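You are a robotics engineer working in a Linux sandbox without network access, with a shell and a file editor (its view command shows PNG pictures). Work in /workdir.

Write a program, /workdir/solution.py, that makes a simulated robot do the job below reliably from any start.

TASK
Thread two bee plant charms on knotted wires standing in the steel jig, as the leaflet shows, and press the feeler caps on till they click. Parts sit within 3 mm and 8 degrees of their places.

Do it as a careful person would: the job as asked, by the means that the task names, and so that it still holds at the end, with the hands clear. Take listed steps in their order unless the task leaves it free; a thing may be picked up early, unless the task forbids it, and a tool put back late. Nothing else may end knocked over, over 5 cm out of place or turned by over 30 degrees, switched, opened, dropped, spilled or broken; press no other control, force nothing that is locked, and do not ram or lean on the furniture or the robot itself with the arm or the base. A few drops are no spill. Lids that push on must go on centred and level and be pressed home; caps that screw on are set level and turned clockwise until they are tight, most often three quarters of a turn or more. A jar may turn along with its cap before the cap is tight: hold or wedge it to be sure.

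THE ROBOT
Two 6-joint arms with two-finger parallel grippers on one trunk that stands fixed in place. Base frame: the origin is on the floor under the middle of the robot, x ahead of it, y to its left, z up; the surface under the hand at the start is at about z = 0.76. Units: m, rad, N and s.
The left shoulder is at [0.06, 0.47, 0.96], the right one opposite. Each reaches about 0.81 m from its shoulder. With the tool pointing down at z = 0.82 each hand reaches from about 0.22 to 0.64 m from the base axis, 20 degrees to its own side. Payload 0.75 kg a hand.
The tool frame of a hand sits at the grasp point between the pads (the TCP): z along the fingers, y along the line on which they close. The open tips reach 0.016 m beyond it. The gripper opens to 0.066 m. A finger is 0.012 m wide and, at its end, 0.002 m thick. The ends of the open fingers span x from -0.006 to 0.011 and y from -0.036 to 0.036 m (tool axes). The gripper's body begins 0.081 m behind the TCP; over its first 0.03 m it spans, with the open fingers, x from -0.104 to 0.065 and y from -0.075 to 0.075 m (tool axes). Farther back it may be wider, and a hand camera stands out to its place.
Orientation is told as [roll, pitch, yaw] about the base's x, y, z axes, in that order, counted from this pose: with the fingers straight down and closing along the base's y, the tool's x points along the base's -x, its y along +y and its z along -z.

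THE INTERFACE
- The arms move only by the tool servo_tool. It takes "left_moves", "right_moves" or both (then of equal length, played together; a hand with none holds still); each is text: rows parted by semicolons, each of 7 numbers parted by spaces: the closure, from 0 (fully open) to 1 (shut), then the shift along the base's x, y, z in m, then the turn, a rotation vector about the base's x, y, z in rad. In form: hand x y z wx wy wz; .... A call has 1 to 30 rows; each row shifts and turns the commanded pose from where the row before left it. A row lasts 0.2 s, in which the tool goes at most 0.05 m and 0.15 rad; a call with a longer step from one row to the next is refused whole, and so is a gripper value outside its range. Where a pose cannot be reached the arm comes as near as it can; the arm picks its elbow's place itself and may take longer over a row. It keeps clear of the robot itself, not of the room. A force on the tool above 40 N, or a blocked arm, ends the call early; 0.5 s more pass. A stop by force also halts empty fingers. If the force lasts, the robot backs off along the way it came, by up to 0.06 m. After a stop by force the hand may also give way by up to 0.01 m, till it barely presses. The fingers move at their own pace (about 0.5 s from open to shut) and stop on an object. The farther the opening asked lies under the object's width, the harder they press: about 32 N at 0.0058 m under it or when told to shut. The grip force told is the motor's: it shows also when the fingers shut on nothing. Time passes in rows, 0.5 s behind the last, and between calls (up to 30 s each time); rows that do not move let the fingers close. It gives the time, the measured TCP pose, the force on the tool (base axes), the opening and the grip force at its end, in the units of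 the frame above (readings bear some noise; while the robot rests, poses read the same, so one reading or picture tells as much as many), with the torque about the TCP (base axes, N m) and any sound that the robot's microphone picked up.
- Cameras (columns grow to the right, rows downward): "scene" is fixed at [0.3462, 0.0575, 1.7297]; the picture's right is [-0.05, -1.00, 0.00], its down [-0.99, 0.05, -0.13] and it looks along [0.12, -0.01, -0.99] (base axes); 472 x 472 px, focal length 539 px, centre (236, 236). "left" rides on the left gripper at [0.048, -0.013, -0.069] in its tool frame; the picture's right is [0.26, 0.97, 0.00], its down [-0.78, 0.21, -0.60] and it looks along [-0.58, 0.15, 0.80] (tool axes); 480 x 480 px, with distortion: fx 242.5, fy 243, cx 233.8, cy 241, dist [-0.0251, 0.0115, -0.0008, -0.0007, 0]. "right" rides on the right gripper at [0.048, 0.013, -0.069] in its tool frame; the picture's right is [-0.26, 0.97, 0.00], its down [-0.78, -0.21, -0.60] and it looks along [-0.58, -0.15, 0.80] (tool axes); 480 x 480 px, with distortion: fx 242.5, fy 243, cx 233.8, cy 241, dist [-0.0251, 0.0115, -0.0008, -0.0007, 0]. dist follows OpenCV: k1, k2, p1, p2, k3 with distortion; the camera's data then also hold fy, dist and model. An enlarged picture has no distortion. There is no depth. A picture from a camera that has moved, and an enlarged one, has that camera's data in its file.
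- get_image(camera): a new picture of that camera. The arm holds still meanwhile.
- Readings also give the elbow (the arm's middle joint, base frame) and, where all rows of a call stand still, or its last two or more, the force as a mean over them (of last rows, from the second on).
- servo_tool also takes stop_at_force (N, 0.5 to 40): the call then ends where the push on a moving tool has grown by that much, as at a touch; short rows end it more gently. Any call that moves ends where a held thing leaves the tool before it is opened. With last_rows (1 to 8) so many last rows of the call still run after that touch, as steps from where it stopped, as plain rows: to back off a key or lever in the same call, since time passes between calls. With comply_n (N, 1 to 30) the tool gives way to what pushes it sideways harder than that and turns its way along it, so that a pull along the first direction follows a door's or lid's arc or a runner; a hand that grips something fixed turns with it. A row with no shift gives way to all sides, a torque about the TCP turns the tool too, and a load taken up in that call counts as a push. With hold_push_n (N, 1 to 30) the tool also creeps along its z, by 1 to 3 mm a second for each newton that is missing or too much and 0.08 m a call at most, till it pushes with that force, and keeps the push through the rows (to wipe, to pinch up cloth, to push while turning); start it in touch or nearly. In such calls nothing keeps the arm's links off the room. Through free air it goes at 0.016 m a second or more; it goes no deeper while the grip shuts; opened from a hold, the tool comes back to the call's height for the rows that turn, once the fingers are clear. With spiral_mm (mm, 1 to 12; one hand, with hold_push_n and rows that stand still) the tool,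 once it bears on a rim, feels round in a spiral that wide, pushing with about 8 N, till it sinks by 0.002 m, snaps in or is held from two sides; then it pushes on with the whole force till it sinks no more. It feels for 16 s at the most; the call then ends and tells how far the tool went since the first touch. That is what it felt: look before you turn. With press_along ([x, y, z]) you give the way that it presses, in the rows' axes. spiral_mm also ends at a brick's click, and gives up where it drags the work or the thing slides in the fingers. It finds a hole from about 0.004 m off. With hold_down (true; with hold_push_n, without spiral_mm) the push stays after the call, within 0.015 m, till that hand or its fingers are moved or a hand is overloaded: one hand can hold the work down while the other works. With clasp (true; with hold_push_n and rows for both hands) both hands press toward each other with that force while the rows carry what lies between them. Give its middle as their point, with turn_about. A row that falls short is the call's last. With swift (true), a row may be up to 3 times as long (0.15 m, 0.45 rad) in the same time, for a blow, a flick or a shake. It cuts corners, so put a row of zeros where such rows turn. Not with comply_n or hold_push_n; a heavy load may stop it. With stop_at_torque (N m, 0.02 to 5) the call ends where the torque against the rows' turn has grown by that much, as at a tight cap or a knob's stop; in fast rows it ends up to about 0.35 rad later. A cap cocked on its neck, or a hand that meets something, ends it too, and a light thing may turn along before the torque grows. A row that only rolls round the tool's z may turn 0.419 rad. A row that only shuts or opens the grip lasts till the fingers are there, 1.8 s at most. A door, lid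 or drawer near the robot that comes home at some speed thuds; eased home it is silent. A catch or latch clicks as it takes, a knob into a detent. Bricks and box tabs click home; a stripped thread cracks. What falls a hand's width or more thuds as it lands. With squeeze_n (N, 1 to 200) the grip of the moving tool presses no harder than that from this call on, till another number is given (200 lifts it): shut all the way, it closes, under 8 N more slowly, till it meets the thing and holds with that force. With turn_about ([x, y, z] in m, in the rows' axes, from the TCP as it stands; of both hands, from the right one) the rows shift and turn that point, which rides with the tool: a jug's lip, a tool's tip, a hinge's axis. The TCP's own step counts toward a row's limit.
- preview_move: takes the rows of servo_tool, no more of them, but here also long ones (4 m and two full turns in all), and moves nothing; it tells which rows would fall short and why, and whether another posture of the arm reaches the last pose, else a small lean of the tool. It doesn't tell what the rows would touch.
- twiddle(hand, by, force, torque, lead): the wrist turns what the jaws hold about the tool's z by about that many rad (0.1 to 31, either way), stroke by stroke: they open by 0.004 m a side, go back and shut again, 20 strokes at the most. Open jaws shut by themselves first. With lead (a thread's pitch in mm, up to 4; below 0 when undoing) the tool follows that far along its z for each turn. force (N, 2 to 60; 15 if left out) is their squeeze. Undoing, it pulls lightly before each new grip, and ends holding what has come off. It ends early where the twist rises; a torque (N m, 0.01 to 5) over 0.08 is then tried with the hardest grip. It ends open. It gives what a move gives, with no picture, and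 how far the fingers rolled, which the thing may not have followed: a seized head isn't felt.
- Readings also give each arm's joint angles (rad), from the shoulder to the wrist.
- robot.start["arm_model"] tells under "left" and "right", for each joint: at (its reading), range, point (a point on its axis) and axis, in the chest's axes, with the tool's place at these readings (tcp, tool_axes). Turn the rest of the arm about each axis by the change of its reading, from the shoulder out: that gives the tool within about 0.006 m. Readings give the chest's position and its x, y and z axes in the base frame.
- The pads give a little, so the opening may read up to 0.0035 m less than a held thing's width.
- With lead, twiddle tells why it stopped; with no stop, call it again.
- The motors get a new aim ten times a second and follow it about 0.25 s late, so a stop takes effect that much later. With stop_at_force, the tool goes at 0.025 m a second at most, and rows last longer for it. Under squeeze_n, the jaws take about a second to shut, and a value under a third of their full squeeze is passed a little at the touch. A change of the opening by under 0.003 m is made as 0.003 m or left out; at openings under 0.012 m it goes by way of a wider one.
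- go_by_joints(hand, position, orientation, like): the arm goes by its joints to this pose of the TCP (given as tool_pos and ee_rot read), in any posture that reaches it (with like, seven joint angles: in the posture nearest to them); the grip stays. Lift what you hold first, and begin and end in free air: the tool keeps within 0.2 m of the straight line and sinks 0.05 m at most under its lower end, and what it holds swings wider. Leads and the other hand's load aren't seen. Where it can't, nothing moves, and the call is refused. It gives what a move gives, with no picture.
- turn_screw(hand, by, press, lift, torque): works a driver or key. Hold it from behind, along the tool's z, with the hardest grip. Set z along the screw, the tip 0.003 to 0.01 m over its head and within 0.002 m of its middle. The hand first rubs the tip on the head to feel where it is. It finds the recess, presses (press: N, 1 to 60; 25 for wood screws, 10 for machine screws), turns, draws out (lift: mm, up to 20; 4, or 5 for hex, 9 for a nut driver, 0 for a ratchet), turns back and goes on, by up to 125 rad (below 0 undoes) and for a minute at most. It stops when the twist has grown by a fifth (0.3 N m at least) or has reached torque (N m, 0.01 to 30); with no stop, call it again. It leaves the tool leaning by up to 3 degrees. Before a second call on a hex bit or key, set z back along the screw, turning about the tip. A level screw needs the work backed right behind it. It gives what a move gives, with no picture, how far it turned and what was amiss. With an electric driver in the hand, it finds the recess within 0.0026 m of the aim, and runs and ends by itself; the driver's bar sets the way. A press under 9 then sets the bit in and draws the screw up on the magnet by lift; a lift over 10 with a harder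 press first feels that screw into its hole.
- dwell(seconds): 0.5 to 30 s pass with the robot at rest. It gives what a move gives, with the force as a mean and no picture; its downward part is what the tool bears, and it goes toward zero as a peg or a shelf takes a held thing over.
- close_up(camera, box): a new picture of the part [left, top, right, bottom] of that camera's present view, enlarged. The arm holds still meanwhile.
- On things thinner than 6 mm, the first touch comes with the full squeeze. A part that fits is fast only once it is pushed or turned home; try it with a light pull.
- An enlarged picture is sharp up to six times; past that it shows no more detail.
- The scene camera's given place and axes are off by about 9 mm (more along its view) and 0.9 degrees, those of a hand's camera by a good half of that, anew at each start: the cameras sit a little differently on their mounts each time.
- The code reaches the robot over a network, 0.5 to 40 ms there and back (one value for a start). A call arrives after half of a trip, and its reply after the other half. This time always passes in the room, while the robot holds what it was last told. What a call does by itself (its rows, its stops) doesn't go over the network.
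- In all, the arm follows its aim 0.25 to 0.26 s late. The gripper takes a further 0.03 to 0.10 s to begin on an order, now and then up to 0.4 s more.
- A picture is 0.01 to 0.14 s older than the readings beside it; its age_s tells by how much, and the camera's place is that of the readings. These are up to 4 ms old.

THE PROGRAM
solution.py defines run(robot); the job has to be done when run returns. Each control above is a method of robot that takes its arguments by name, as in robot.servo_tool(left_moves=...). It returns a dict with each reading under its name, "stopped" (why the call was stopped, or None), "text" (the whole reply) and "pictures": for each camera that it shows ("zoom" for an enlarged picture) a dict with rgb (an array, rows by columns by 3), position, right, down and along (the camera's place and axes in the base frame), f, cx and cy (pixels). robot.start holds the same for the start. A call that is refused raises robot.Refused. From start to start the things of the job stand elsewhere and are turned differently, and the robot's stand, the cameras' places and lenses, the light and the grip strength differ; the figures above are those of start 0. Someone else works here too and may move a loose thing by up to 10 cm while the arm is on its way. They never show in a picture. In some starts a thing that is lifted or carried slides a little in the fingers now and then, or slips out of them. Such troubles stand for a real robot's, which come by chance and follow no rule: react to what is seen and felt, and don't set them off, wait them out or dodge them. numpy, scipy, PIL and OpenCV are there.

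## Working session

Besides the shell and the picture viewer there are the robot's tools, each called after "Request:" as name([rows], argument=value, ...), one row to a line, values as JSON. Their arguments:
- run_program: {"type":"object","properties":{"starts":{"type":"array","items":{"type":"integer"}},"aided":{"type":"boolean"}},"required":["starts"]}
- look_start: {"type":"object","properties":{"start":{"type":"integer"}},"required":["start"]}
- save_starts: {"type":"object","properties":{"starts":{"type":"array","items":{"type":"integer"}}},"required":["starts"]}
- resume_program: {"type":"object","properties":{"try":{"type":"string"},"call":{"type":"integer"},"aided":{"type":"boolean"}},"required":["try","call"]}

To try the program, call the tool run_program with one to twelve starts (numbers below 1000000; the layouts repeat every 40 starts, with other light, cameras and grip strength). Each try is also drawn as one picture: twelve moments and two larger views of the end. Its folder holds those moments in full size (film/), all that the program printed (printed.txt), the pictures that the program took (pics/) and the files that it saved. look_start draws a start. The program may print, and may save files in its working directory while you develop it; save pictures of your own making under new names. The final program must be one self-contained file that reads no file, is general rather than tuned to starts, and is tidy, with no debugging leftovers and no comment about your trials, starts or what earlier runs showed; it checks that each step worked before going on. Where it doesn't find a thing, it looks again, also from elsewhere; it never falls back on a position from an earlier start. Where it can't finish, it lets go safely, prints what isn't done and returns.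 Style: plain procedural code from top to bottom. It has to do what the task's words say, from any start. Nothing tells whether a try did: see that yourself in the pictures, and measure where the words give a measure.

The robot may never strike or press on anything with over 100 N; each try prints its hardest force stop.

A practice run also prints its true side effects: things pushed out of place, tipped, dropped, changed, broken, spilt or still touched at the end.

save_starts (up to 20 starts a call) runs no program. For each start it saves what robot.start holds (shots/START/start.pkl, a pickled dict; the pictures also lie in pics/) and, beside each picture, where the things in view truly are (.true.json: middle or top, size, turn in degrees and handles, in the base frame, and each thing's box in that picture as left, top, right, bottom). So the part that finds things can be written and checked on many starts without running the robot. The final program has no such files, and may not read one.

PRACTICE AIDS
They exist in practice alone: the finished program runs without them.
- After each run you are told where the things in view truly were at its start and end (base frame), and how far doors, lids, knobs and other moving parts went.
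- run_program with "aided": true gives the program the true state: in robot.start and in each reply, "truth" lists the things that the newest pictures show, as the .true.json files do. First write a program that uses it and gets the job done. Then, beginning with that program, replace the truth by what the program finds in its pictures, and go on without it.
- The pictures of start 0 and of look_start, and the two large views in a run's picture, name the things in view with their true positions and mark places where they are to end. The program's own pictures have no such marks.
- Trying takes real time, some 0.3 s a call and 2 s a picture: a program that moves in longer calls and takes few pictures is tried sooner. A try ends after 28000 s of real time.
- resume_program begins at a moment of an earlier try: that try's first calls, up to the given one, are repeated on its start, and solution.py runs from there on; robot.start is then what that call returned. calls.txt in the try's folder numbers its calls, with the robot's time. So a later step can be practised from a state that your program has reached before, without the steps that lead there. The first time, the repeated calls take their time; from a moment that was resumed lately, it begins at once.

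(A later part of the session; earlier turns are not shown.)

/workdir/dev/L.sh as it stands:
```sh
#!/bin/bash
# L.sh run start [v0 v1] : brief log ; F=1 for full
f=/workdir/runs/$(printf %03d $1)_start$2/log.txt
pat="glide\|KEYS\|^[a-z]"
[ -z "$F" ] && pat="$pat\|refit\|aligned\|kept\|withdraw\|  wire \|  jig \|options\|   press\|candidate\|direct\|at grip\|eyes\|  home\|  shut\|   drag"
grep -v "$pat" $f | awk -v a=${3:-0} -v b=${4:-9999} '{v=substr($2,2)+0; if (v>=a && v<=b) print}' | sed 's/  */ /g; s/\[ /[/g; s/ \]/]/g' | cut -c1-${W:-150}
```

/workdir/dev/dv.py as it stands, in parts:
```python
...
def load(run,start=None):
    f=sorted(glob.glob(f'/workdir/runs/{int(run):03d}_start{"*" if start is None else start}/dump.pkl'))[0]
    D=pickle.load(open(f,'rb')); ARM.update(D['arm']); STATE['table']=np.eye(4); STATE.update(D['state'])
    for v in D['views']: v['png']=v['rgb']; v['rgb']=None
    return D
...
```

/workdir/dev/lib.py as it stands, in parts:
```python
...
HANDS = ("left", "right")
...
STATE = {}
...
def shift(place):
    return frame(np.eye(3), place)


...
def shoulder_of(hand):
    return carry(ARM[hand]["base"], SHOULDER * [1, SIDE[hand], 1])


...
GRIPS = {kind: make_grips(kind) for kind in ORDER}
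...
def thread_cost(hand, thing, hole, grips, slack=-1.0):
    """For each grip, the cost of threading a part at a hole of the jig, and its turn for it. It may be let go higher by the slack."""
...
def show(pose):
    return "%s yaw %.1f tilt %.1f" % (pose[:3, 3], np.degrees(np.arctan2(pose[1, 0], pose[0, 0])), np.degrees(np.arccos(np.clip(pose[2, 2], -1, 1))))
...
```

```bash
cd /workdir; for s in 0 1 2 4 5 6 7 8 9 11 12 16; do echo "== $s"; W=130 dev/L.sh 29 $s | grep "HEMMED\|^.\{0,16\}push \|SLIDE\|===== wire\|===== tail 0\|===== cap\|board now\|follow\|lay down\|LOST" | grep -v "^$" | cut -c1-110 | head -40; done 2>&1 | awk '/^== 16/{exit} {print}' | grep -v "follow" | head -190
```

```text
== 0
 371.7 v51 ===== wire 0 64
 371.7 v51 HEMMED wings [92.93 48.22 7.79] yaw 179.8 tilt 107.8 inf
 371.7 v51 SLIDE [-26.72 17.6 0.] left 0.1 [54. 89. 24.] tool z [0. -0.64 -0.77] x [-0. 0.77 -0.64]
 429.5 v51 board now [-23.48 12.48 -0.] yaw 2.2 tilt 0.0 []
 491.0 v59 board now [-20.65 10.17 -0.] yaw 4.3 tilt 0.0 []
 835.8 v99 ===== wire 1 141
1067.8 v125 ===== tail 0 167
1685.7 v197 lay down [-29.05 246.68 7.] yaw -15.4 tilt 90.0 2.1
2371.2 v267 lay down [-29.05 246.68 4.7] yaw -90.0 tilt 90.0 2.1
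2872.1 v321 ===== cap 0 332
3015.8 v340 ===== cap 1 358
== 1
 244.8 v33 ===== wire 0 47
 244.8 v33 HEMMED cap [94.22 129.29 6.33] yaw -176.1 tilt 86.4 inf
 244.8 v33 SLIDE [-16.59 -11.16 0.] right 0.1 [54. -101. 24.] tool z [0. 0.5 -0.87] x [-0. -0.87 -0.5]
 293.7 v33 board now [-14.34 -7.32 -0.] yaw -1.4 tilt 0.0 [('cap', 5), ('wings', 13)]
 344.0 v39 board now [-11.35 -5.37 -0.] yaw -2.7 tilt 0.0 []
 377.8 v43 HEMMED cap [99.16 139.44 5.92] yaw -171.6 tilt 88.0 5.718796108858964
 377.8 v43 SLIDE [-15.99 -12.01 0.] right 0.1 [54. -101. 24.] tool z [0. 0.5 -0.87] x [-0. -0.87 -0.5]
 424.9 v43 board now [-26.48 -13.03 -0.] yaw -3.8 tilt 0.0 [('cap', 14), ('wings', 17)]
 488.0 v50 board now [-23.03 -11.21 -0.] yaw -5.3 tilt 0.0 []
 520.9 v54 HEMMED cap [-91.72 -27.17 6.28] yaw -143.2 tilt 99.5 4.9111671858846915
 622.9 v60 HEMMED cap [-92.51 -27.83 5.85] yaw -141.3 tilt 100.2 4.073270124816322
 708.7 v66 HEMMED cap [-92.31 -27.29 6.21] yaw 39.3 tilt 100.8 5.494513585640259
 791.2 v72 HEMMED cap [-92.31 -28.01 5.84] yaw -128.8 tilt 101.3 8.004497104776137
1027.3 v93 ===== wire 1 162
1179.1 v109 HEMMED cap [-91.65 -28.72 6.05] yaw 81.0 tilt 105.5 7.772892223483173
1179.1 v109 SLIDE [15.38 12.79 -0.] right 0.1 [54. -101. 24.] tool z [0. 0.5 -0.87] x [-0. -0.87 -0.5]
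1231.9 v109 board now [-8.83 -4.93 -0.] yaw -3.8 tilt 0.0 [('cap', 3)]
1300.1 v117 board now [-10.56 -6.97 -0.] yaw -2.8 tilt 0.0 []
1330.4 v121 HEMMED cap [94.95 142.21 6.89] yaw 91.5 tilt 104.9 inf
1330.4 v121 SLIDE [-16.02 -11.98 0.] right 0.1 [54. -101. 24.] tool z [0. 0.5 -0.87] x [-0. -0.87 -0.5]
1372.5 v121 board now [-25.32 -14.27 -0.] yaw -4.6 tilt 0.0 []
1442.6 v129 board now [-23.32 -12.86 -0.] yaw -5.8 tilt 0.0 []
1473.3 v133 HEMMED cap [-92.04 -27.36 5.4] yaw 79.1 tilt 103.7 9.691718247893007
1473.3 v133 SLIDE [15.28 12.9 -0.] right 0.1 [54. -101. 24.] tool z [0. 0.5 -0.87] x [-0. -0.87 -0.5]
1526.5 v133 board now [-7.66 -6.93 -0.] yaw -4.4 tilt 0.0 [('cap', 8)]
1596.3 v141 board now [-8.75 -8.4 -0.] yaw -3.0 tilt 0.0 []
1629.0 v145 HEMMED cap [92.33 144.41 6.7] yaw -92.8 tilt 105.4 inf
1629.0 v145 SLIDE [-16.01 -11.99 0.] right 0.1 [54. -101. 24.] tool z [0. 0.5 -0.87] x [-0. -0.87 -0.5]
1675.9 v145 board now [-21.95 -14.95 -0.] yaw -4.7 tilt 0.0 []
1738.3 v152 board now [-19.59 -13.64 -0.] yaw -5.5 tilt 0.0 []
1771.8 v156 HEMMED cap [96.31 154.11 6.94] yaw -96.4 tilt 105.0 inf
1771.8 v156 push cap left [96.31 154.11 6.94] yaw -96.4 tilt 105.0 -> [98.65 147.66 6.94] yaw -121.8 tilt 105.
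1820.7 v160 HEMMED cap [96.08 154.53 7.] yaw -107.1 tilt 104.7 inf
1820.7 v160 push cap left [96.08 154.53 7.] yaw -107.1 tilt 104.7 -> [99.87 146.14 7.] yaw -137.5 tilt 104.7 f
== 2
 431.5 v56 ===== wire 0 78
 431.5 v56 HEMMED wings [-93.02 -14.84 6.37] yaw 163.2 tilt 110.5 5.503021427026479
 431.5 v56 SLIDE [16.63 11.11 -0.] right 0.1 [54. -101. 24.] tool z [0. 0.64 -0.77] x [-0. -0.77 -0.64]
 496.5 v56 board now [17.04 8.43 -0.] yaw 0.8 tilt 0.0 [('body', 18)]
 572.9 v64 board now [12.95 4.51 -0.] yaw 2.6 tilt 0.0 []
 900.1 v100 ===== wire 1 200
1067.2 v117 ===== tail 0 215
2400.9 v249 lay down [-132.44 57.63 6.8] yaw -174.0 tilt 90.0 2.1
2600.2 v266 ===== cap 0 391
2739.2 v279 ===== cap 1 411
== 4
 254.9 v34 ===== wire 0 49
 254.9 v34 HEMMED head [103.06 31.11 7.73] yaw -68.2 tilt 178.7 inf
 440.0 v52 ===== wire 1 96
 440.0 v52 HEMMED head [103.06 31.11 7.73] yaw -68.2 tilt 178.7 0.909521876759406
 499.6 v57 lay down [-68. 284. 10.03] yaw 41.1 tilt 175.4 26.0
 665.0 v72 ===== tail 0 115
1944.5 v212 lay down [-68. 254. 6.] yaw -36.0 tilt 0.0 0.6
2077.0 v221 lay down [-68. 254. 6.8] yaw -66.0 tilt 90.0 2.5
2260.2 v238 ===== cap 0 282
2389.9 v251 ===== cap 1 303
2389.9 v251 push cap right [-72.51 -68.96 16.43] yaw 1.5 tilt 112.6 -> [-90.55 -60.63 16.43] yaw 1.5 tilt 112.
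2492.6 v256 SLIDE [26.83 -17.43 -0.] left 0.5 [54. 101. 24.] tool z [0. -0.64 -0.77] x [-0. 0.77 -0.64]
2558.7 v256 board now [24.2 -13.01 -0.] yaw -1.1 tilt 0.0 []
2621.8 v264 board now [19.65 -9.67 -0.] yaw -4.0 tilt 0.0 []
2638.1 v266 push cap left [-106.87 -61.93 6.43] yaw -141.2 tilt 105.0 -> [-121.73 -76.17 6.43] yaw -141.2 tilt
2726.2 v270 push cap right [-122.81 -75.88 5.87] yaw 45.9 tilt 105.3 -> [-143.23 -74.19 5.87] yaw 45.9 tilt 10
2806.4 v274 push cap left [-142.57 -78.06 5.83] yaw 34.5 tilt 99.9 -> [-163.52 -79.68 5.83] yaw 34.5 tilt 99.9
2872.1 v278 push cap right [-156.63 -88.01 6.33] yaw -48.1 tilt 104.7 -> [-173.99 -99.26 6.33] yaw -48.1 tilt 
== 5
 221.9 v34 ===== wire 0 46
 221.9 v34 HEMMED wings [68.29 27.79 16.37] yaw 20.1 tilt 0.7 7.65864759770904
 221.9 v34 SLIDE [-26.65 -17.72 0.] right 0.1 [54. -101. 24.] tool z [0. 0.5 -0.87] x [-0. -0.87 -0.5]
 238.6 v34 push wings right [68.29 27.79 16.37] yaw 20.1 tilt 0.7 -> [66.6 32.78 16.37] yaw 20.4 tilt 0.7 from
 296.9 v38 HEMMED wings [55.91 26.06 16.25] yaw -159.7 tilt 114.8 inf
 473.4 v55 ===== wire 1 111
 473.4 v55 HEMMED wings [55.91 26.06 16.25] yaw -159.7 tilt 114.8 inf
 614.7 v68 ===== tail 0 132
== 6
 308.8 v39 ===== wire 0 62
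 308.8 v39 HEMMED wings [93.6 133.84 5.18] yaw -90.6 tilt 90.6 inf
 308.8 v39 SLIDE [-16.61 -11.13 0.] right 0.1 [54. -101. 24.] tool z [0. 0.5 -0.87] x [-0. -0.87 -0.5]
 361.4 v39 board now [-14.13 -7.2 -0.] yaw -1.6 tilt 0.0 [('body', 1), ('wings', 14)]
 403.4 v45 board now [-11.91 -5.6 -0.] yaw -2.7 tilt 0.0 [('body', 1)]
 443.0 v49 HEMMED wings [98.12 144.4 5.52] yaw -84.9 tilt 90.1 inf
 443.0 v49 SLIDE [-16.03 -11.96 0.] right 0.1 [54. -101. 24.] tool z [0. 0.5 -0.87] x [-0. -0.87 -0.5]
 491.6 v49 board now [-26.51 -13.41 -0.] yaw -4.2 tilt 0.0 [('body', 19), ('wings', 15)]
 565.0 v57 board now [-24.34 -12.06 -0.] yaw -5.5 tilt 0.0 [('body', 3)]
 609.5 v61 HEMMED wings [103.07 156.74 5.31] yaw -81.0 tilt 89.9 3.760353674662153
 692.1 v67 lay down [-68.78 260.7 4.7] yaw -150.0 tilt 90.0 2.1
 723.6 v69 HEMMED wings [-90.67 28.46 5.81] yaw -179.3 tilt 115.4 inf
 723.6 v69 SLIDE [24.59 20.48 -0.] right 0.1 [54. -101. 24.] tool z [0. 0.5 -0.87] x [-0. -0.87 -0.5]
 790.6 v69 board now [1.8 0.82 -0.] yaw -3.3 tilt 0.0 []
 852.0 v75 board now [-1.22 -2.12 -0.] yaw -1.3 tilt 0.0 []
1108.9 v105 ===== wire 1 194
1333.5 v132 ===== tail 0 220
2640.5 v270 lay down [-61.02 -255.32 7.03] yaw 66.3 tilt 156.3 26.0
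2824.8 v287 ===== cap 0 383
2942.9 v300 ===== cap 1 401
3034.5 v306 lay down [-119.08 -76.59 6.3] yaw 180.0 tilt 105.0 2.9
== 7
 232.1 v33 ===== wire 0 45
 232.1 v33 HEMMED wings [94.07 -160.94 8.64] yaw 179.4 tilt 100.5 inf
 232.1 v33 SLIDE [-16.68 11.03 0.] left 0.1 [54. 89. 24.] tool z [0. -0.64 -0.77] x [-0. 0.77 -0.64]
 285.6 v33 board now [-17.49 8.84 -0.] yaw 1.4 tilt 0.0 [('head', 5), ('body', 1), ('cap', 16)]
 351.5 v41 board now [-14.25 6.95 -0.] yaw 3.3 tilt 0.0 [('wings', 4)]
 391.9 v45 HEMMED wings [93.33 -163.02 7.7] yaw 178.8 tilt 104.1 inf
 391.9 v45 push wings right [93.33 -163.02 7.7] yaw 178.8 tilt 104.1 -> [99.08 -154.72 7.7] yaw -160.3 tilt 10
 453.5 v49 HEMMED wings [103.07 -154.75 4.98] yaw 109.5 tilt 89.9 inf
 453.5 v49 push wings right [103.07 -154.75 4.98] yaw 109.5 tilt 89.9 -> [114.42 -138.88 4.98] yaw 96.7 tilt 8
 521.5 v53 HEMMED wings [115.47 -150.32 5.69] yaw 83.6 tilt 90.2 4.120667036493602
 658.7 v60 lay down [-68.57 -259.48 4.7] yaw -54.0 tilt 90.0 2.7
 780.2 v72 HEMMED cap [-91.09 -81.85 5.42] yaw -158.8 tilt 81.3 3.6959990795150515
 780.2 v72 SLIDE [35.94 -27.08 -0.] left 0.1 [48. 95. 24.] tool z [0.5 0. -0.87] x [-0.87 0. -0.5]
 856.2 v72 board now [23.65 -10.79 -0.] yaw 2.1 tilt 0.0 []
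 925.5 v80 board now [14.68 -6.35 -0.] yaw -2.5 tilt 0.0 []
1122.3 v101 ===== wire 1 228
1360.1 v127 ===== tail 0 259
2434.3 v246 lay down [-71.68 -253.03 4.7] yaw 90.0 tilt 90.0 2.1
2835.4 v288 ===== cap 0 408
2936.2 v295 lay down [-129.04 -177.47 5.3] yaw 156.0 tilt 0.0 2.3
3097.1 v310 ===== cap 1 445
== 8
 247.3 v31 ===== wire 0 44
 247.3 v31 HEMMED body [98.11 64.33 6.77] yaw 157.0 tilt 94.1 inf
 247.3 v31 SLIDE [-16.6 -11.15 0.] right 0.1 [54. -101. 24.] tool z [0. 0.5 -0.87] x [-0. -0.87 -0.5]
 299.7 v31 board now [-13.78 -7.25 -0.] yaw -1.9 tilt 0.0 []
 367.1 v39 board now [-12.21 -6. -0.] yaw -2.8 tilt 0.0 []
 398.5 v43 HEMMED body [106.72 75.53 6.73] yaw 160.0 tilt 95.1 inf
 731.4 v75 ===== wire 1 123
 731.4 v75 HEMMED body [106.72 75.53 6.73] yaw 160.0 tilt 95.1 3.0664910732679926
 781.0 v80 lay down [-51.59 281.82 7.] yaw 140.6 tilt 90.0 2.1
 935.3 v95 ===== tail 0 142
1915.5 v201 lay down [-118.38 50.28 5.8] yaw 84.0 tilt 0.0 1.3
2148.6 v221 lay down [-52.75 59.49 20.13] yaw -97.4 tilt 167.8 26.0
2255.1 v228 lay down [-111.07 -99.54 6.8] yaw -138.0 tilt 90.0 4.3
2370.8 v238 lay down [-43.53 -252.43 6.8] yaw -114.0 tilt 90.0 6.1
2456.6 v246 lay down [-43.53 -252.43 6.8] yaw -126.0 tilt 90.0 6.3
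2752.2 v277 ===== cap 0 350
2906.3 v290 ===== cap 1 371
== 9
 420.0 v58 ===== wire 0 76
 420.0 v58 HEMMED head [69.05 -14.6 16.53] yaw 118.3 tilt 0.5 2.357365844523546
 478.1 v63 lay down [-68. 254. 6.] yaw -168.0 tilt 0.0 0.3
 514.9 v65 HEMMED cap [93.75 -147.63 5.53] yaw 20.3 tilt 79.5 inf
 514.9 v65 SLIDE [-26.61 17.77 0.] left 0.1 [54. 89. 24.] tool z [0. -0.64 -0.77] x [-0. 0.77 -0.64]
 562.0 v65 board now [-25. 15.13 -0.] yaw 1.9 tilt 0.0 []
 630.0 v73 board now [-21.33 12.6 -0.] yaw 4.2 tilt 0.0 []
 654.7 v77 HEMMED cap [102.88 -168.4 5.12] yaw -164.2 tilt 79.4 4.970607405443275
 747.4 v83 lay down [-60.7 -270.88 6.31] yaw 35.4 tilt 78.3 26.0
 942.3 v102 ===== wire 1 145
1180.1 v129 ===== tail 0 179
2553.5 v330 lay down [-74.5 277.61 4.7] yaw -102.0 tilt 90.0 2.1
2848.6 v368 lay down [-6.92 296.71 4.7] yaw -102.0 tilt 90.0 2.1
3219.5 v413 lay down [-111.12 -56.6 7.03] yaw 45.5 tilt 170.7 26.0
3345.5 v421 lay down [-111.12 -56.6 7.03] yaw 57.6 tilt 164.1 26.0
3450.4 v429 lay down [-111.12 -56.6 7.03] yaw -31.8 tilt 163.9 26.0
3762.0 v464 ===== cap 0 486
3902.9 v477 ===== cap 1 508
== 11
 243.6 v33 ===== wire 0 44
 243.6 v33 HEMMED wings [76.82 -23.14 16.19] yaw 160.9 tilt 1.9 6.658488399953215
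 243.6 v33 SLIDE [-26.73 17.6 0.] left 0.1 [54. 89. 24.] tool z [0. -0.64 -0.77] x [-0. 0.77 -0.64]
 294.0 v33 board now [-24.13 12.98 -0.] yaw 1.9 tilt 0.0 [('cap', 23)]
 357.9 v40 board now [-20.77 10.37 -0.] yaw 4.1 tilt 0.0 []
 404.3 v46 HEMMED wings [75.92 -23.44 16.39] yaw 161.2 tilt 1.7 2.328534766601861
 458.5 v51 lay down [-51.54 25.41 15.9] yaw -108.0 tilt 0.0 0.4
 727.5 v80 ===== wire 1 109
 875.4 v97 ===== tail 0 125
2055.1 v231 lay down [-29.57 246.4 4.7] yaw -18.0 tilt 90.0 2.1
2599.2 v289 ===== cap 0 291
2638.1 v291 LOST cap 0.0
2693.5 v297 board now [-22.81 9.69 -0.] yaw 3.7 tilt 0.0 [('cap', 2)]
2855.8 v314 ===== cap 1 334
2855.8 v314 SLIDE [25.35 -19.53 -0.] left 0.1 [54. 89. 24.] tool z [0. -0.34 -0.94] x [-0. 0.94 -0.34]
2911.6 v314 board now [1.42 -2.08 -0.] yaw 1.9 tilt 0.0 []
2965.3 v321 board now [-1.79 0.79 -0.] yaw -0.1 tilt 0.0 []
== 12
 252.3 v33 ===== wire 0 46
 252.3 v33 HEMMED wings [76.69 25.07 15.56] yaw 54.0 tilt 17.8 9.604060569221806
 252.3 v33 SLIDE [-26.73 -17.6 0.] right 0.1 [54. -101. 24.] tool z [0. 0.5 -0.87] x [-0. -0.87 -0.5]
 305.5 v33 board now [-23.73 -12.15 -0.] yaw -1.8 tilt 0.0 [('wings', 14)]
```

```bash
cd /workdir; F=1 W=260 dev/L.sh 29 4 238 300 | grep "options\|push\|inspect cap\|grasp\|slides\|lay\|thread\|no way\|blocked"; cd dev; python dv.py 29 4 "list(range(252,256))+list(range(264,284))" 0.85 320
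```

```text
2260.2 v238 options [(inf, 'left', array([-73., -69.]), 0), (3.2, 'right', array([-73., -69.]), 1), (inf, 'left', array([-140., 100.]), 0), (1.5, 'left', array([-140., 100.]), 1)]
2260.2 v238 grasp cap left [-139.81 99.51 7.08] yaw 55.2 tilt 105.6 width 11 open 20 cost 0.6 tool z [-0.34 -0.51 -0.79] x [-0.42 -0.66 0.62]
2317.5 v243 thread cap left 1 180 tool z [0.94 0.01 -0.34] x [-0.34 -0. -0.94]
2389.9 v251 inspect cap [10.06 -31.93 134.47] yaw 179.6 tilt 1.1 0.87 [0.85 0.88] 129 [45. 0. 6. 10. 9. 8. 25. 26.]
2389.9 v251 options [(inf, 'left', array([-73., -69.]), 0)]
2389.9 v251 slides cap [(2.8, array([-27., 17.])), (2.9, array([-17., 11.])), (2.9, array([17., -11.])), (3.0, array([27., -17.])), (2.9, array([-24., -21.])), (2.9, array([-15., -13.])), (3.7, array([15., 13.])), (inf, array([24., 21.]))] 2.9
2389.9 v251 push cap right [-72.51 -68.96 16.43] yaw 1.5 tilt 112.6 -> [-90.55 -60.63 16.43] yaw 1.5 tilt 112.6 from [-61.67 -76.72 18.13] way [-22.12 9.32 0.] tool z [0.24 -0.03 -0.97] y [-0.92 0.32 -0.24] -1.0
2473.9 v254 pushed to [-84.35 -67.17 14.34] [3.9, 5.4, -0.9]
2492.6 v256 inspect cap [-91.29 -64.59 10.65] yaw -146.4 tilt 121.7 0.86 [0.86 0.84] 144 [47. 15. 11. 5. 8. 5. 26. 27.]
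2492.6 v256 options [(inf, 'left', array([-91., -65.]), 0)]
2492.6 v256 slides cap [(4.0, array([-27., 17.])), (3.1, array([-17., 11.])), (-2.1, array([17., -11.])), (-2.3, array([27., -17.])), (4.2, array([-24., -21.])), (3.2, array([-15., -13.])), (-1.2, array([15., 13.])), (inf, array([24., 21.]))] 1.1
2638.1 v266 inspect cap [-106.87 -61.93 6.43] yaw -141.2 tilt 105.0 0.85 [0.85 0.84] 140 [48. 11. 10. 8. 7. 8. 24. 25.]
2638.1 v266 options [(inf, 'left', array([-107., -62.]), 0)]
2638.1 v266 slides cap [(12.3, array([-39., 22.])), (11.3, array([-28., 15.])), (10.3, array([-18., 10.])), (10.9, array([-23., -22.])), (1.6, array([-15., -14.]))] -1.6
2638.1 v266 push cap left [-106.87 -61.93 6.43] yaw -141.2 tilt 105.0 -> [-121.73 -76.17 6.43] yaw -141.2 tilt 105.0 from [-97.47 -50.98 7.38] way [-16.34 -17.58 0.] tool z [0.05 -0.52 -0.85] y [0.6 -0.67 0.44] -1.1
2700.1 v268 pushed to [-112.67 -69.55 5.89] [-1.4, 2.3, 0.9]
2726.2 v270 inspect cap [-122.81 -75.88 5.87] yaw 45.9 tilt 105.3 0.87 [0.86 0.87] 131 [49. 0. 7. 7. 5. 11. 27. 26.]
2726.2 v270 options [(inf, 'left', array([-123., -76.]), 0)]
2726.2 v270 slides cap [(10.8, array([-39., 22.])), (1.1, array([-28., 15.])), (-1.1, array([-18., 10.])), (0.1, array([-23., -22.])), (-1.5, array([-15., -14.]))] -1.9
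2726.2 v270 push cap right [-122.81 -75.88 5.87] yaw 45.9 tilt 105.3 -> [-143.23 -74.19 5.87] yaw 45.9 tilt 105.3 from [-109.18 -76.63 6.73] way [-23.97 -1.28 0.] tool z [-0.02 0.64 -0.77] y [0.07 0.77 0.63] -1.0
2786.8 v272 pushed to [-131.97 -76.34 3.89] [3.8, 3.2, -3.2]
2806.4 v274 inspect cap [-142.57 -78.06 5.83] yaw 34.5 tilt 99.9 0.87 [0.85 0.87] 141 [46. 10. 9. 9. 10. 6. 25. 27.]
2806.4 v274 options [(inf, 'left', array([-143., -78.]), 0)]
2806.4 v274 push cap left [-142.57 -78.06 5.83] yaw 34.5 tilt 99.9 -> [-163.52 -79.68 5.83] yaw 34.5 tilt 99.9 from [-129.3 -75.78 7.36] way [-23.91 -2.08 0.] tool z [0.06 -0.5 -0.86] y [-0.05 0.86 -0.51] -1.0
2852.5 v276 pushed to [-152.72 -80.2 4.16] [3.6, -3.8, -3.3]
2872.1 v278 inspect cap [-156.63 -88.01 6.33] yaw -48.1 tilt 104.7 0.86 [0.85 0.85] 146 [47. 9. 7. 7. 11. 8. 29. 26.]
2872.1 v278 options [(inf, 'left', array([-157., -88.]), 0)]
2872.1 v278 push cap right [-156.63 -88.01 6.33] yaw -48.1 tilt 104.7 -> [-173.99 -99.26 6.33] yaw -48.1 tilt 104.7 from [-144.54 -81.51 7.92] way [-20.09 -13.13 0.] tool z [0. 0. -1.] y [-0.44 0.9 0.] -1.0
2949.2 v281 pushed to [-164.12 -94.54 4.87] [4.3, 6.1, -1.6]
2966.4 v283 inspect cap [-174.19 -100.43 6.25] yaw 69.3 tilt 31.1 0.55 [0.57 0.51] 62 [29. 0. -1. 8. 4. 1. -5. 25.]
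2982.4 v285 inspect cap [-173.86 -100.39 5.73] yaw -122.5 tilt 78.6 0.87 [0.85 0.88] 141 [46. 10. 9. 9. 11. 8. 24. 25.]
2982.4 v285 options [(3.2, 'left', array([-174., -100.]), 0)]
2982.4 v285 grasp cap left [-173.86 -100.39 5.73] yaw -122.5 tilt 78.6 width 11 open 20 cost 1.1 tool z [0.02 -0.1 -0.99] x [-0.88 0.47 -0.07]
3027.4 v290 thread cap left 0 180 tool z [0.32 -0.94 -0.12] x [-0.03 0.12 -0.99]
3092.1 v297 no way for left [12.11 12.61]
3110.9 v298 inspect cap [9.62 31.37 135.29] yaw 177.9 tilt 2.2 0.85 [0.86 0.83] 120 [41. 0. 6. 9. 7. 8. 25. 24.]
3123.1 v300 inspect cap [10.86 -32.02 134.59] yaw 179.9 tilt 1.3 0.88 [0.85 0.88] 129 [44. 0. 5. 10. 9. 8. 26. 26.]
```

View /workdir/dev/m.png

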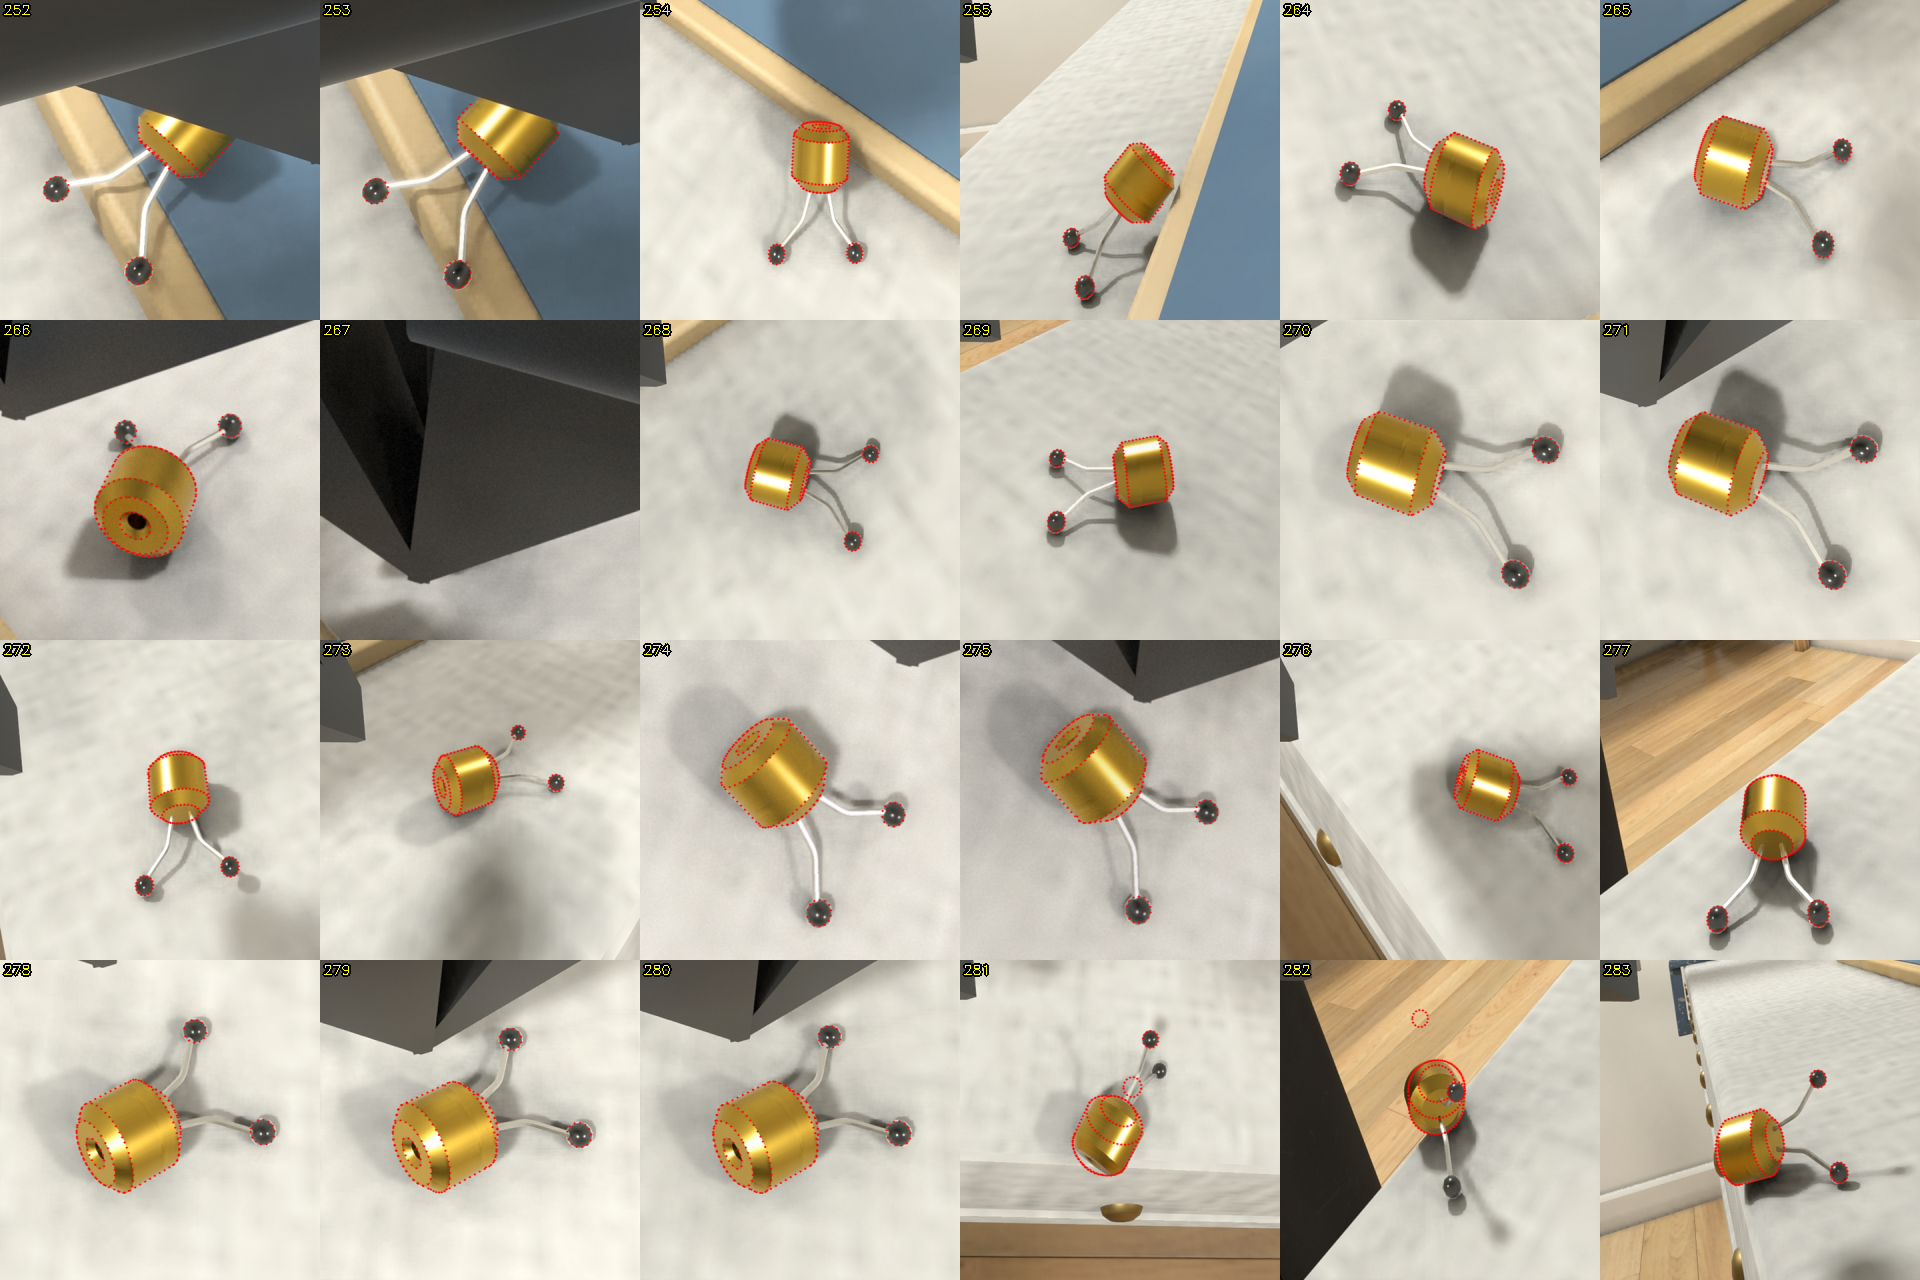

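```bash
cd /workdir/dev; cat > c1.py <<'E'
from dv import *
import lib
lib.log=lambda *a:None
D=load(29,4)
for t in STATE['things']: print(t['kind'],t.get('hole'),show(t['pose']),t['doubt'])
STATE['things']=[t for t in STATE['things'] if t['kind']!='cap']
print(shoulder_of('left'),shoulder_of('right'))
th=dict(kind='cap',pose=shift([-100,0,6]),doubt=0)
G=GRIPS['cap']
for hole in (0,1):
  for h in HANDS:
    c,turn=thread_cost(h,th,hole,G)
    ok=np.isfinite(c)
    print(hole,h,ok.sum(),c.min())
    line=np.degrees(np.arccos(np.abs(G['grip'][:,1,1]).clip(0,1))).round()
    for a in np.unique(line[ok]): print('   line',a,c[ok&(line==a)].min().round(1),'pitch',np.unique(np.degrees(np.arcsin(G['grip'][ok&(line==a),2,2])).round()))
E
python c1.py; W=200 ./L.sh 29 4 220 238
```

```text
wire 1 [ 16.61 -31.34 135.07] yaw -0.2 tilt 3.7 0
wire 0 [  8.8   30.93 135.2 ] yaw -0.1 tilt 2.5 0
tail 0 [ 9.62 33.49 73.36] yaw 3.0 tilt 2.5 0
tail 1 [ 13.05 -33.17  73.3 ] yaw 1.1 tilt 3.7 0
body 1 [ 13.97 -32.7   89.27] yaw 1.5 tilt 3.7 0
body 0 [ 9.4  32.83 89.34] yaw -2.7 tilt 2.5 0
collar 0 [  9.21  32.21 104.23] yaw 1.7 tilt 2.5 0
collar 1 [ 14.82 -32.26 104.14] yaw -0.6 tilt 3.7 0
wings 0 [  9.23  32.29 112.04] yaw -0.6 tilt 2.0 0
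wings 1 [ 10.17 -32.67 112.02] yaw 0.5 tilt 1.4 0
head 1 [  9.43 -34.02 122.48] yaw -2.4 tilt 0.6 0
head 0 [  7.9   32.18 122.22] yaw -2.9 tilt 2.0 0
cap 1 [ 10.86 -32.02 134.59] yaw 179.9 tilt 1.3 0
cap 0 [  9.02  32.3  134.46] yaw -2.1 tilt 2.0 0
[-491.68  394.58  202.22] [-423.37 -539.2   201.3 ]
0 left 250 0.5001150063306301
   line 0.0 1.4 pitch [-75. -22. -15.  -8.]
   line 12.0 1.4 pitch [-52. -45. -38. -30. -22. -15.  -8.  -0.]
   line 24.0 0.9 pitch [-68. -60. -52. -45. -38. -30. -22. -15.  -8.  -0.   7.]
   line 36.0 1.5 pitch [-75. -68. -45. -38. -30. -22. -15.]
   line 48.0 1.4 pitch [-75. -68. -60.]
   line 60.0 1.4 pitch [-75. -68. -60. -53. -52.]
   line 72.0 0.9 pitch [-75. -68. -60. -53. -52. -45. -38. -30. -22. -15.  -0.   7.  15.  23.]
   line 84.0 0.5 pitch [-68. -60. -53. -52. -45. -38. -30. -22. -15.  -8.  -0.   7.  15.  23.]
0 right 94 0.5500442009143134
   line 12.0 2.5 pitch [-30. -22. -15.  -8.]
   line 24.0 1.0 pitch [-45. -38. -30. -22. -15.  -8.  -0.   7.]
   line 36.0 0.9 pitch [-45. -38. -30. -22. -15.  -8.]
   line 48.0 0.6 pitch [-45. -38. -15.]
   line 60.0 0.6 pitch [-45. -38.]
   line 72.0 0.9 pitch [-45. -38.]
   line 84.0 1.1 pitch [-38. -30.]
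1 left 226 0.5001137781257038
   line 0.0 0.9 pitch [-60. -52. -45. -38. -30. -22. -15.  -8.  -0.   7.  15.]
   line 12.0 0.7 pitch [-52. -45. -38. -30. -22. -15.  -8.  -0.   7.  15.  23.]
   line 24.0 0.5 pitch [-68. -60. -52. -45. -38. -30. -22. -15.  -8.  -0.   7.]
   line 36.0 0.5 pitch [-60. -53. -45. -15.]
   line 48.0 0.5 pitch [-68. -60. -53. -52. -45. -22.]
   line 60.0 0.9 pitch [-68. -60. -53. -52. -45. -38.]
   line 72.0 0.9 pitch [-60. -53. -52. -45. -38. -30.]
   line 84.0 0.9 pitch [-53. -52. -45. -38. -30. -22.]
1 right 252 0.8888888888888891
   line 0.0 1.0 pitch [-52. -45. -38. -30. -22. -15.  -8.  -0.   7.]
   line 12.0 0.9 pitch [-52. -45. -38. -30. -22. -15.  -8.  -0.   7.]
   line 24.0 0.9 pitch [-60. -52. -45. -38. -30. -22. -15.  -8.]
   line 36.0 0.9 pitch [-60. -53. -52. -45. -38. -30. -22. -15.]
   line 48.0 0.9 pitch [-60. -53. -45.]
   line 60.0 0.9 pitch [-60. -53. -52. -45. -38. -22. -15.  -8.]
   line 72.0 0.9 pitch [-60. -53. -52. -45. -38. -30. -22. -15.  -8.  -0.]
   line 84.0 0.9 pitch [-60. -53. -52. -45. -38. -30. -22. -15.  -8.  -0.   7.  15.]
2062.7 v221 studied [-75.61 -48.94 202.67] yaw 170.4 tilt 112.7 [1.02 4.99 5.72 -0.02 -0.46 -0.15] [0.82 0.68 0.78] 86 [52. 27. 0. 2. 5.]
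2077.0 v221 lay down [-68. 254. 6.8] yaw -66.0 tilt 90.0 2.5
2089.2 v221 laid [-67.57 253.81 10.79] yaw -66.1 tilt 89.6 [-8.3, 3.8, 7.8]
2110.1 v223 inspect head [-67.93 256.08 7.88] yaw 120.9 tilt 97.6 0.73 [0.76 0.69] 85 [47. 10. 9. 12. 8.]
2125.5 v225 grasp head left [-67.83 256.17 7.84] yaw -52.5 tilt 80.3 width 13 open 22 cost 0.4 tool z [0.49 0.3 -0.82] x [0.66 0.48 0.58]
2176.3 v230 studied [-74.68 -50.13 196.35] yaw -171.1 tilt 122.9 [3.12 3.55 -13.66 0.74 0.29 -0.63] [0.73 0.7 0.8] 84 [48. 18. 8. 5. 5.]
2176.3 v230 thread head left 0 0 tool z [-0.19 -0.74 -0.65] x [0.42 0.54 -0.73]
2200.7 v232 SLID
2216.7 v236 in True [0.38 -0.07 -4.78] [-3.1, 1.1, 1.4]
2260.2 v238 inspect head [9.12 31.52 122.93] yaw -2.6 tilt 2.2 0.85 [0.88 0.8] 125 [49. 0. 12. 33. 31.]
2260.2 v238 ===== cap 0 282
2260.2 v238 grasp cap left [-139.81 99.51 7.08] yaw 55.2 tilt 105.6 width 11 open 20 cost 0.6 tool z [-0.34 -0.51 -0.79] x [-0.42 -0.66 0.62]
```

```bash
cd /workdir; F=1 W=200 dev/L.sh 29 11 349 406 | grep "grasp\|shut\|regripped\|home\|withdraw\|inspect wings\|inspect head\|at grip" | head -60;  for s in 0 1 2 4 5 6 7 8 9 12 16; do echo "== $s"; F=1 W=150 dev/L.sh 29 $s | grep -A45 " reseat " | grep "reseat\|grasp\|regripped\|inspect"; done
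```

```text
3198.3 v349 grasp head left [11.18 36.76 121.5] yaw -40.2 tilt 2.1 width 13 open 22 cost 0.0 tool z [-0.18 -0.49 -0.85] x [-0.33 -0.78 0.52]
3222.8 v351 at grip [1.6 -1.15 -2.21] [4.8, -2.4, 0.6]
3236.3 v352 at grip [-0.58 0.69 0.54] [0.6, -0.2, 1.1]
3238.0 v352 shut 12.200000000000001 12.5
3238.0 v353 regripped [9.06 36.27 121.68] yaw -40.4 tilt 1.5
3242.1 v353 home [9.57 35. 122.97] yaw -0.8 tilt 1.9 [-1.3, 2.4, -1.7]
3243.2 v353 withdraw [-0. 0.36 0.93] [3.35 3.42 4.12 4.83 5.32 6.54 7.88 8.45 12.79]
3263.0 v355 inspect head [9.36 35.67 121.78] yaw -0.3 tilt 1.9 0.86 [0.88 0.83] 114 [43. 0. 9. 26. 35.]
3293.4 v361 inspect wings [10.66 -38.28 111.7] yaw -0.5 tilt 2.1 0.92 [0.92 0.91] 200 [14. 0. 0. 0. 4. 45. 42. 51. 45.]
3308.2 v363 inspect wings [9.78 35.47 111.78] yaw 9.1 tilt 1.6 0.87 [0.92 0.69] 134 [15. 0. 0. 1. 5. 35. 30. 25. 23.]
3308.2 v363 grasp wings left [9.78 35.47 111.78] yaw 9.1 tilt 1.6 width 9 open 18 cost 0.0 tool z [0.04 -0.14 -0.99] x [0.15 -0.98 0.15]
3338.6 v365 at grip [-0.84 -0.16 0.6] [-3.8, 2.4, 0.9]
3340.1 v365 shut 9.9 17.7
3340.1 v366 regripped [11.18 33.12 111.43] yaw 12.0 tilt 0.8
3345.2 v366 home [10.61 33.28 115.87] yaw -0.4 tilt 0.7 [-6.6, 4.6, -0.9]
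3347.3 v366 withdraw [-0.12 0.85 0.51] [1.56 1.8 2.45 3.4 5.17 6.76 8.56 11.6 15.]
3370.4 v368 inspect wings [11.65 32.8 111.8] yaw 5.6 tilt 1.0 0.9 [0.9 0.88] 169 [10. 0. 3. 1. 1. 44. 40. 36. 33.]
3393.7 v370 inspect head [10.71 -38.9 121.81] yaw -2.9 tilt 1.2 0.85 [0.91 0.79] 121 [45. 0. 16. 36. 24.]
3406.8 v372 inspect head [12.87 33.17 121.76] yaw -21.0 tilt 1.0 0.85 [0.78 0.89] 121 [43. 0. 18. 38. 22.]
3406.8 v372 grasp head left [12.87 33.17 121.76] yaw -21.0 tilt 1.0 width 13 open 22 cost 0.0 tool z [0.15 -0.95 -0.28] x [0.04 -0.27 0.96]
3435.6 v374 at grip [0.01 -0.35 -0.15] [-1.0, 0.9, 1.6]
3437.1 v374 shut 12.200000000000001 12.7
3437.1 v375 regripped [11.33 32.31 122.35] yaw -21.2 tilt 1.6
3440.9 v375 home [9.49 33.23 122.54] yaw -0.6 tilt 0.7 [1.1, -0.9, -0.2]
3441.9 v375 withdraw [-0.05 0.94 0.34] [-0.69 0.5 1.58 2.36 3.83 5.02 8.47 9.45 13.79]
3469.8 v377 inspect head [9.17 33.43 121.81] yaw 0.6 tilt 1.7 0.84 [0.84 0.82] 115 [41. 0. 13. 31. 29.]
3507.0 v383 inspect wings [11.02 -38.4 111.86] yaw -1.1 tilt 1.8 0.91 [0.91 0.9] 197 [15. 0. 0. 1. 3. 46. 43. 46. 43.]
3524.0 v385 inspect wings [9.43 33.96 112.75] yaw 10.0 tilt 2.3 0.84 [0.92 0.63] 137 [21. 0. 0. 4. 0. 31. 40. 21. 20.]
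3524.0 v385 grasp wings left [9.43 33.96 112.75] yaw 10.0 tilt 2.3 width 9 open 18 cost 0.0 tool z [0.06 -0.12 -0.99] x [0.17 -0.98 0.13]
3549.1 v387 at grip [0. -0.14 -1.46] [3.0, -2.5, 1.9]
3568.4 v388 at grip [-1.15 0.66 0.2] [0.4, -0.1, 0.7]
3569.9 v388 shut 10.6 11.5
3569.9 v389 regripped [9.85 32.63 112.34] yaw 9.9 tilt 0.4
3574.7 v389 home [9.21 33.52 112.81] yaw -0.3 tilt 0.4 [-1.7, 1.4, 0.5]
3575.8 v389 withdraw [-0.06 0.71 0.7] [4.16 4.4 3.83 3.83 4.27 5.83 7.44 10.06 15.]
3597.4 v391 inspect wings [9.54 34.27 111.67] yaw 7.0 tilt 1.9 0.9 [0.91 0.86] 191 [14. 0. 5. 3. 4. 46. 42. 38. 38.]
3597.4 v391 grasp wings left [9.54 34.27 111.67] yaw 7.0 tilt 1.9 width 9 open 18 cost 0.2 tool z [0.05 -0.13 -0.99] x [0.12 -0.98 0.13]
3620.4 v393 at grip [1.17 -0.94 -3.87] [3.2, -2.4, 0.6]
3634.2 v394 at grip [-0.04 -0.11 0.36] [-3.0, 3.5, -0.8]
3636.0 v394 shut 9.6 15.9
3636.0 v395 regripped [9.54 33.59 111.42] yaw 7.2 tilt 1.3
3639.6 v395 home [9.33 34.07 111.9] yaw -0.6 tilt 1.1 [-6.2, 5.2, -0.1]
3641.5 v395 withdraw [0.02 0.57 0.82] [3.17 3.74 3.67 3.67 3.94 5.78 7.76 10.5 13.23]
3664.4 v397 inspect wings [11.18 37.51 111.97] yaw -178.4 tilt 1.6 0.88 [0.91 0.84] 194 [15. 0. 10. 4. 3. 33. 30. 52. 47.]
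3680.8 v399 inspect head [10.95 -38.59 121.23] yaw -3.0 tilt 1.8 0.86 [0.91 0.77] 115 [42. 0. 9. 36. 27.]
3691.5 v401 inspect head [10.86 37.43 121.61] yaw -22.3 tilt 2.1 0.81 [0.78 0.82] 111 [42. 0. 16. 31. 22.]
3691.5 v401 grasp head left [10.86 37.43 121.61] yaw -22.3 tilt 2.1 width 13 open 22 cost 0.0 tool z [-0.25 -0.9 -0.36] x [-0.13 -0.34 0.93]
3720.1 v403 at grip [-0.01 -0.91 -0.49] [-3.0, 1.8, 0.9]
3721.6 v403 shut 12.9 14.5
3721.6 v404 regripped [10.1 36.02 122.16] yaw -25.1 tilt 7.7
3725.1 v404 home [10.63 33.87 123.32] yaw -0.7 tilt 7.6 [1.1, 0.4, -0.8]
3726.2 v404 withdraw [-0.04 -0.12 0.99] [4.99 4.97 5.43 5.92 6.03 6.2 7.92 7.82 11.47]
3746.7 v406 inspect head [10.26 35.56 121.69] yaw 3.2 tilt 2.8 0.86 [0.82 0.87] 111 [41. 0. 10. 30. 30.]
== 0
2694.0 v302 reseat head is turned by 5 degrees 2.0210993377437478e-13
2694.0 v302 grasp head left [10.88 32.27 121.93] yaw 4.9 tilt 2.8 width 13 open 22 cost 0.0 tool z [-0.18 -0.43 -0.89] x [-0.39 -0.8 0.46]
2722.5 v305 regripped [9.72 31.58 121.96] yaw 4.9 tilt 3.8
2746.3 v307 inspect head [9.57 34.42 120.67] yaw 0.1 tilt 1.5 0.85 [0.85 0.83] 115 [42. 0. 14. 36. 23.]
2746.3 v307 grasp head left [-116.76 29.46 7.13] yaw 43.2 tilt 0.3 width 13 open 22 cost 0.3 tool z [0.36 -0.11 -0.93] x [-0.89 0.27 -0.38]
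== 1
== 2
2870.6 v292 reseat cap has not clicked 2.0225689139027246e-13
2870.6 v292 grasp cap left [12.07 35.65 135.12] yaw 178.6 tilt 0.5 width 11 open 20 cost 0.0 tool z [0.29 -0.96 0.01] x [-0. -0.01 -1.]
2900.3 v295 regripped [11.17 35.15 135.96] yaw 178.2 tilt 0.7
2951.3 v297 inspect cap [11.57 31.84 133.99] yaw -4.3 tilt 1.8 0.88 [0.88 0.86] 130 [43. 0. 6. 10. 10. 8. 26. 27.]
2967.4 v299 inspect cap [8. -34.36 134.33] yaw -178.5 tilt 1.9 0.89 [0.9 0.87] 136 [47. 0. 6. 10. 11. 9. 26. 26.]
2976.2 v301 inspect cap [11.86 31.23 134.02] yaw 175.5 tilt 1.7 0.87 [0.85 0.87] 129 [45. 0. 4. 10. 11. 9. 26. 24.]
2993.2 v303 inspect wings [10.77 32.22 111.34] yaw -4.0 tilt 1.7 0.84 [0.9 0.68] 155 [15. 0. 14. 0. 4. 27. 24. 33. 37.]
3015.6 v305 inspect wings [8.25 -34.48 111.94] yaw 0.8 tilt 1.6 0.87 [0.89 0.83] 205 [19. 0. 12. 5. 5. 48. 43. 35. 36.]
3034.3 v307 inspect head [9.84 -34.65 121.81] yaw -0.6 tilt 2.2 0.86 [0.79 0.91] 121 [43. 0. 12. 28. 37.]
3045.1 v309 inspect head [12.66 31.72 121.37] yaw -7.0 tilt 1.7 0.9 [0.9 0.89] 139 [49. 0. 18. 36. 36.]
3045.1 v309 reseat head is turned by -7 degrees 2.0210993377437478e-13
3045.1 v309 grasp head left [12.66 31.72 121.37] yaw -7.0 tilt 1.7 width 13 open 22 cost 0.0 tool z [-0.02 -0.96 -0.29] x [-0. -0.29 0.96]
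3074.0 v312 regripped [11.78 30.12 122.37] yaw -10.4 tilt 4.6
3105.5 v314 inspect head [9.65 37.49 121.14] yaw 3.0 tilt 1.5 0.84 [0.93 0.72] 122 [43. 0. 12. 30. 37.]
3126.2 v316 inspect cap [8.18 -34.45 134.13] yaw -179.0 tilt 1.1 0.86 [0.86 0.85] 130 [39. 0. 3. 10. 14. 11. 26. 27.]
3137.8 v318 inspect cap [9.41 37.28 133.8] yaw 176.7 tilt 1.7 0.87 [0.86 0.86] 128 [43. 0. 5. 10. 10. 9. 26. 26.]
3148.3 v320 inspect wings [9.23 37.01 111.54] yaw -1.9 tilt 1.8 0.92 [0.91 0.92] 199 [14. 0. 0. 1. 5. 45. 42. 48. 45.]
3170.3 v322 inspect wings [7.97 -35.2 111.58] yaw -178.7 tilt 1.6 0.87 [0.91 0.81] 197 [19. 0. 9. 5. 5. 48. 43. 32. 38.]
3179.7 v324 inspect head [9.08 -34.8 121.2] yaw -1.2 tilt 1.9 0.85 [0.87 0.82] 119 [43. 0. 9. 30. 36.]
3194.2 v326 inspect head [9.9 37.05 121.55] yaw 2.8 tilt 2.0 0.87 [0.9 0.82] 122 [43. 0. 13. 35. 31.]
== 4
== 5
== 6
== 7
== 8
== 9
== 12
== 16
```

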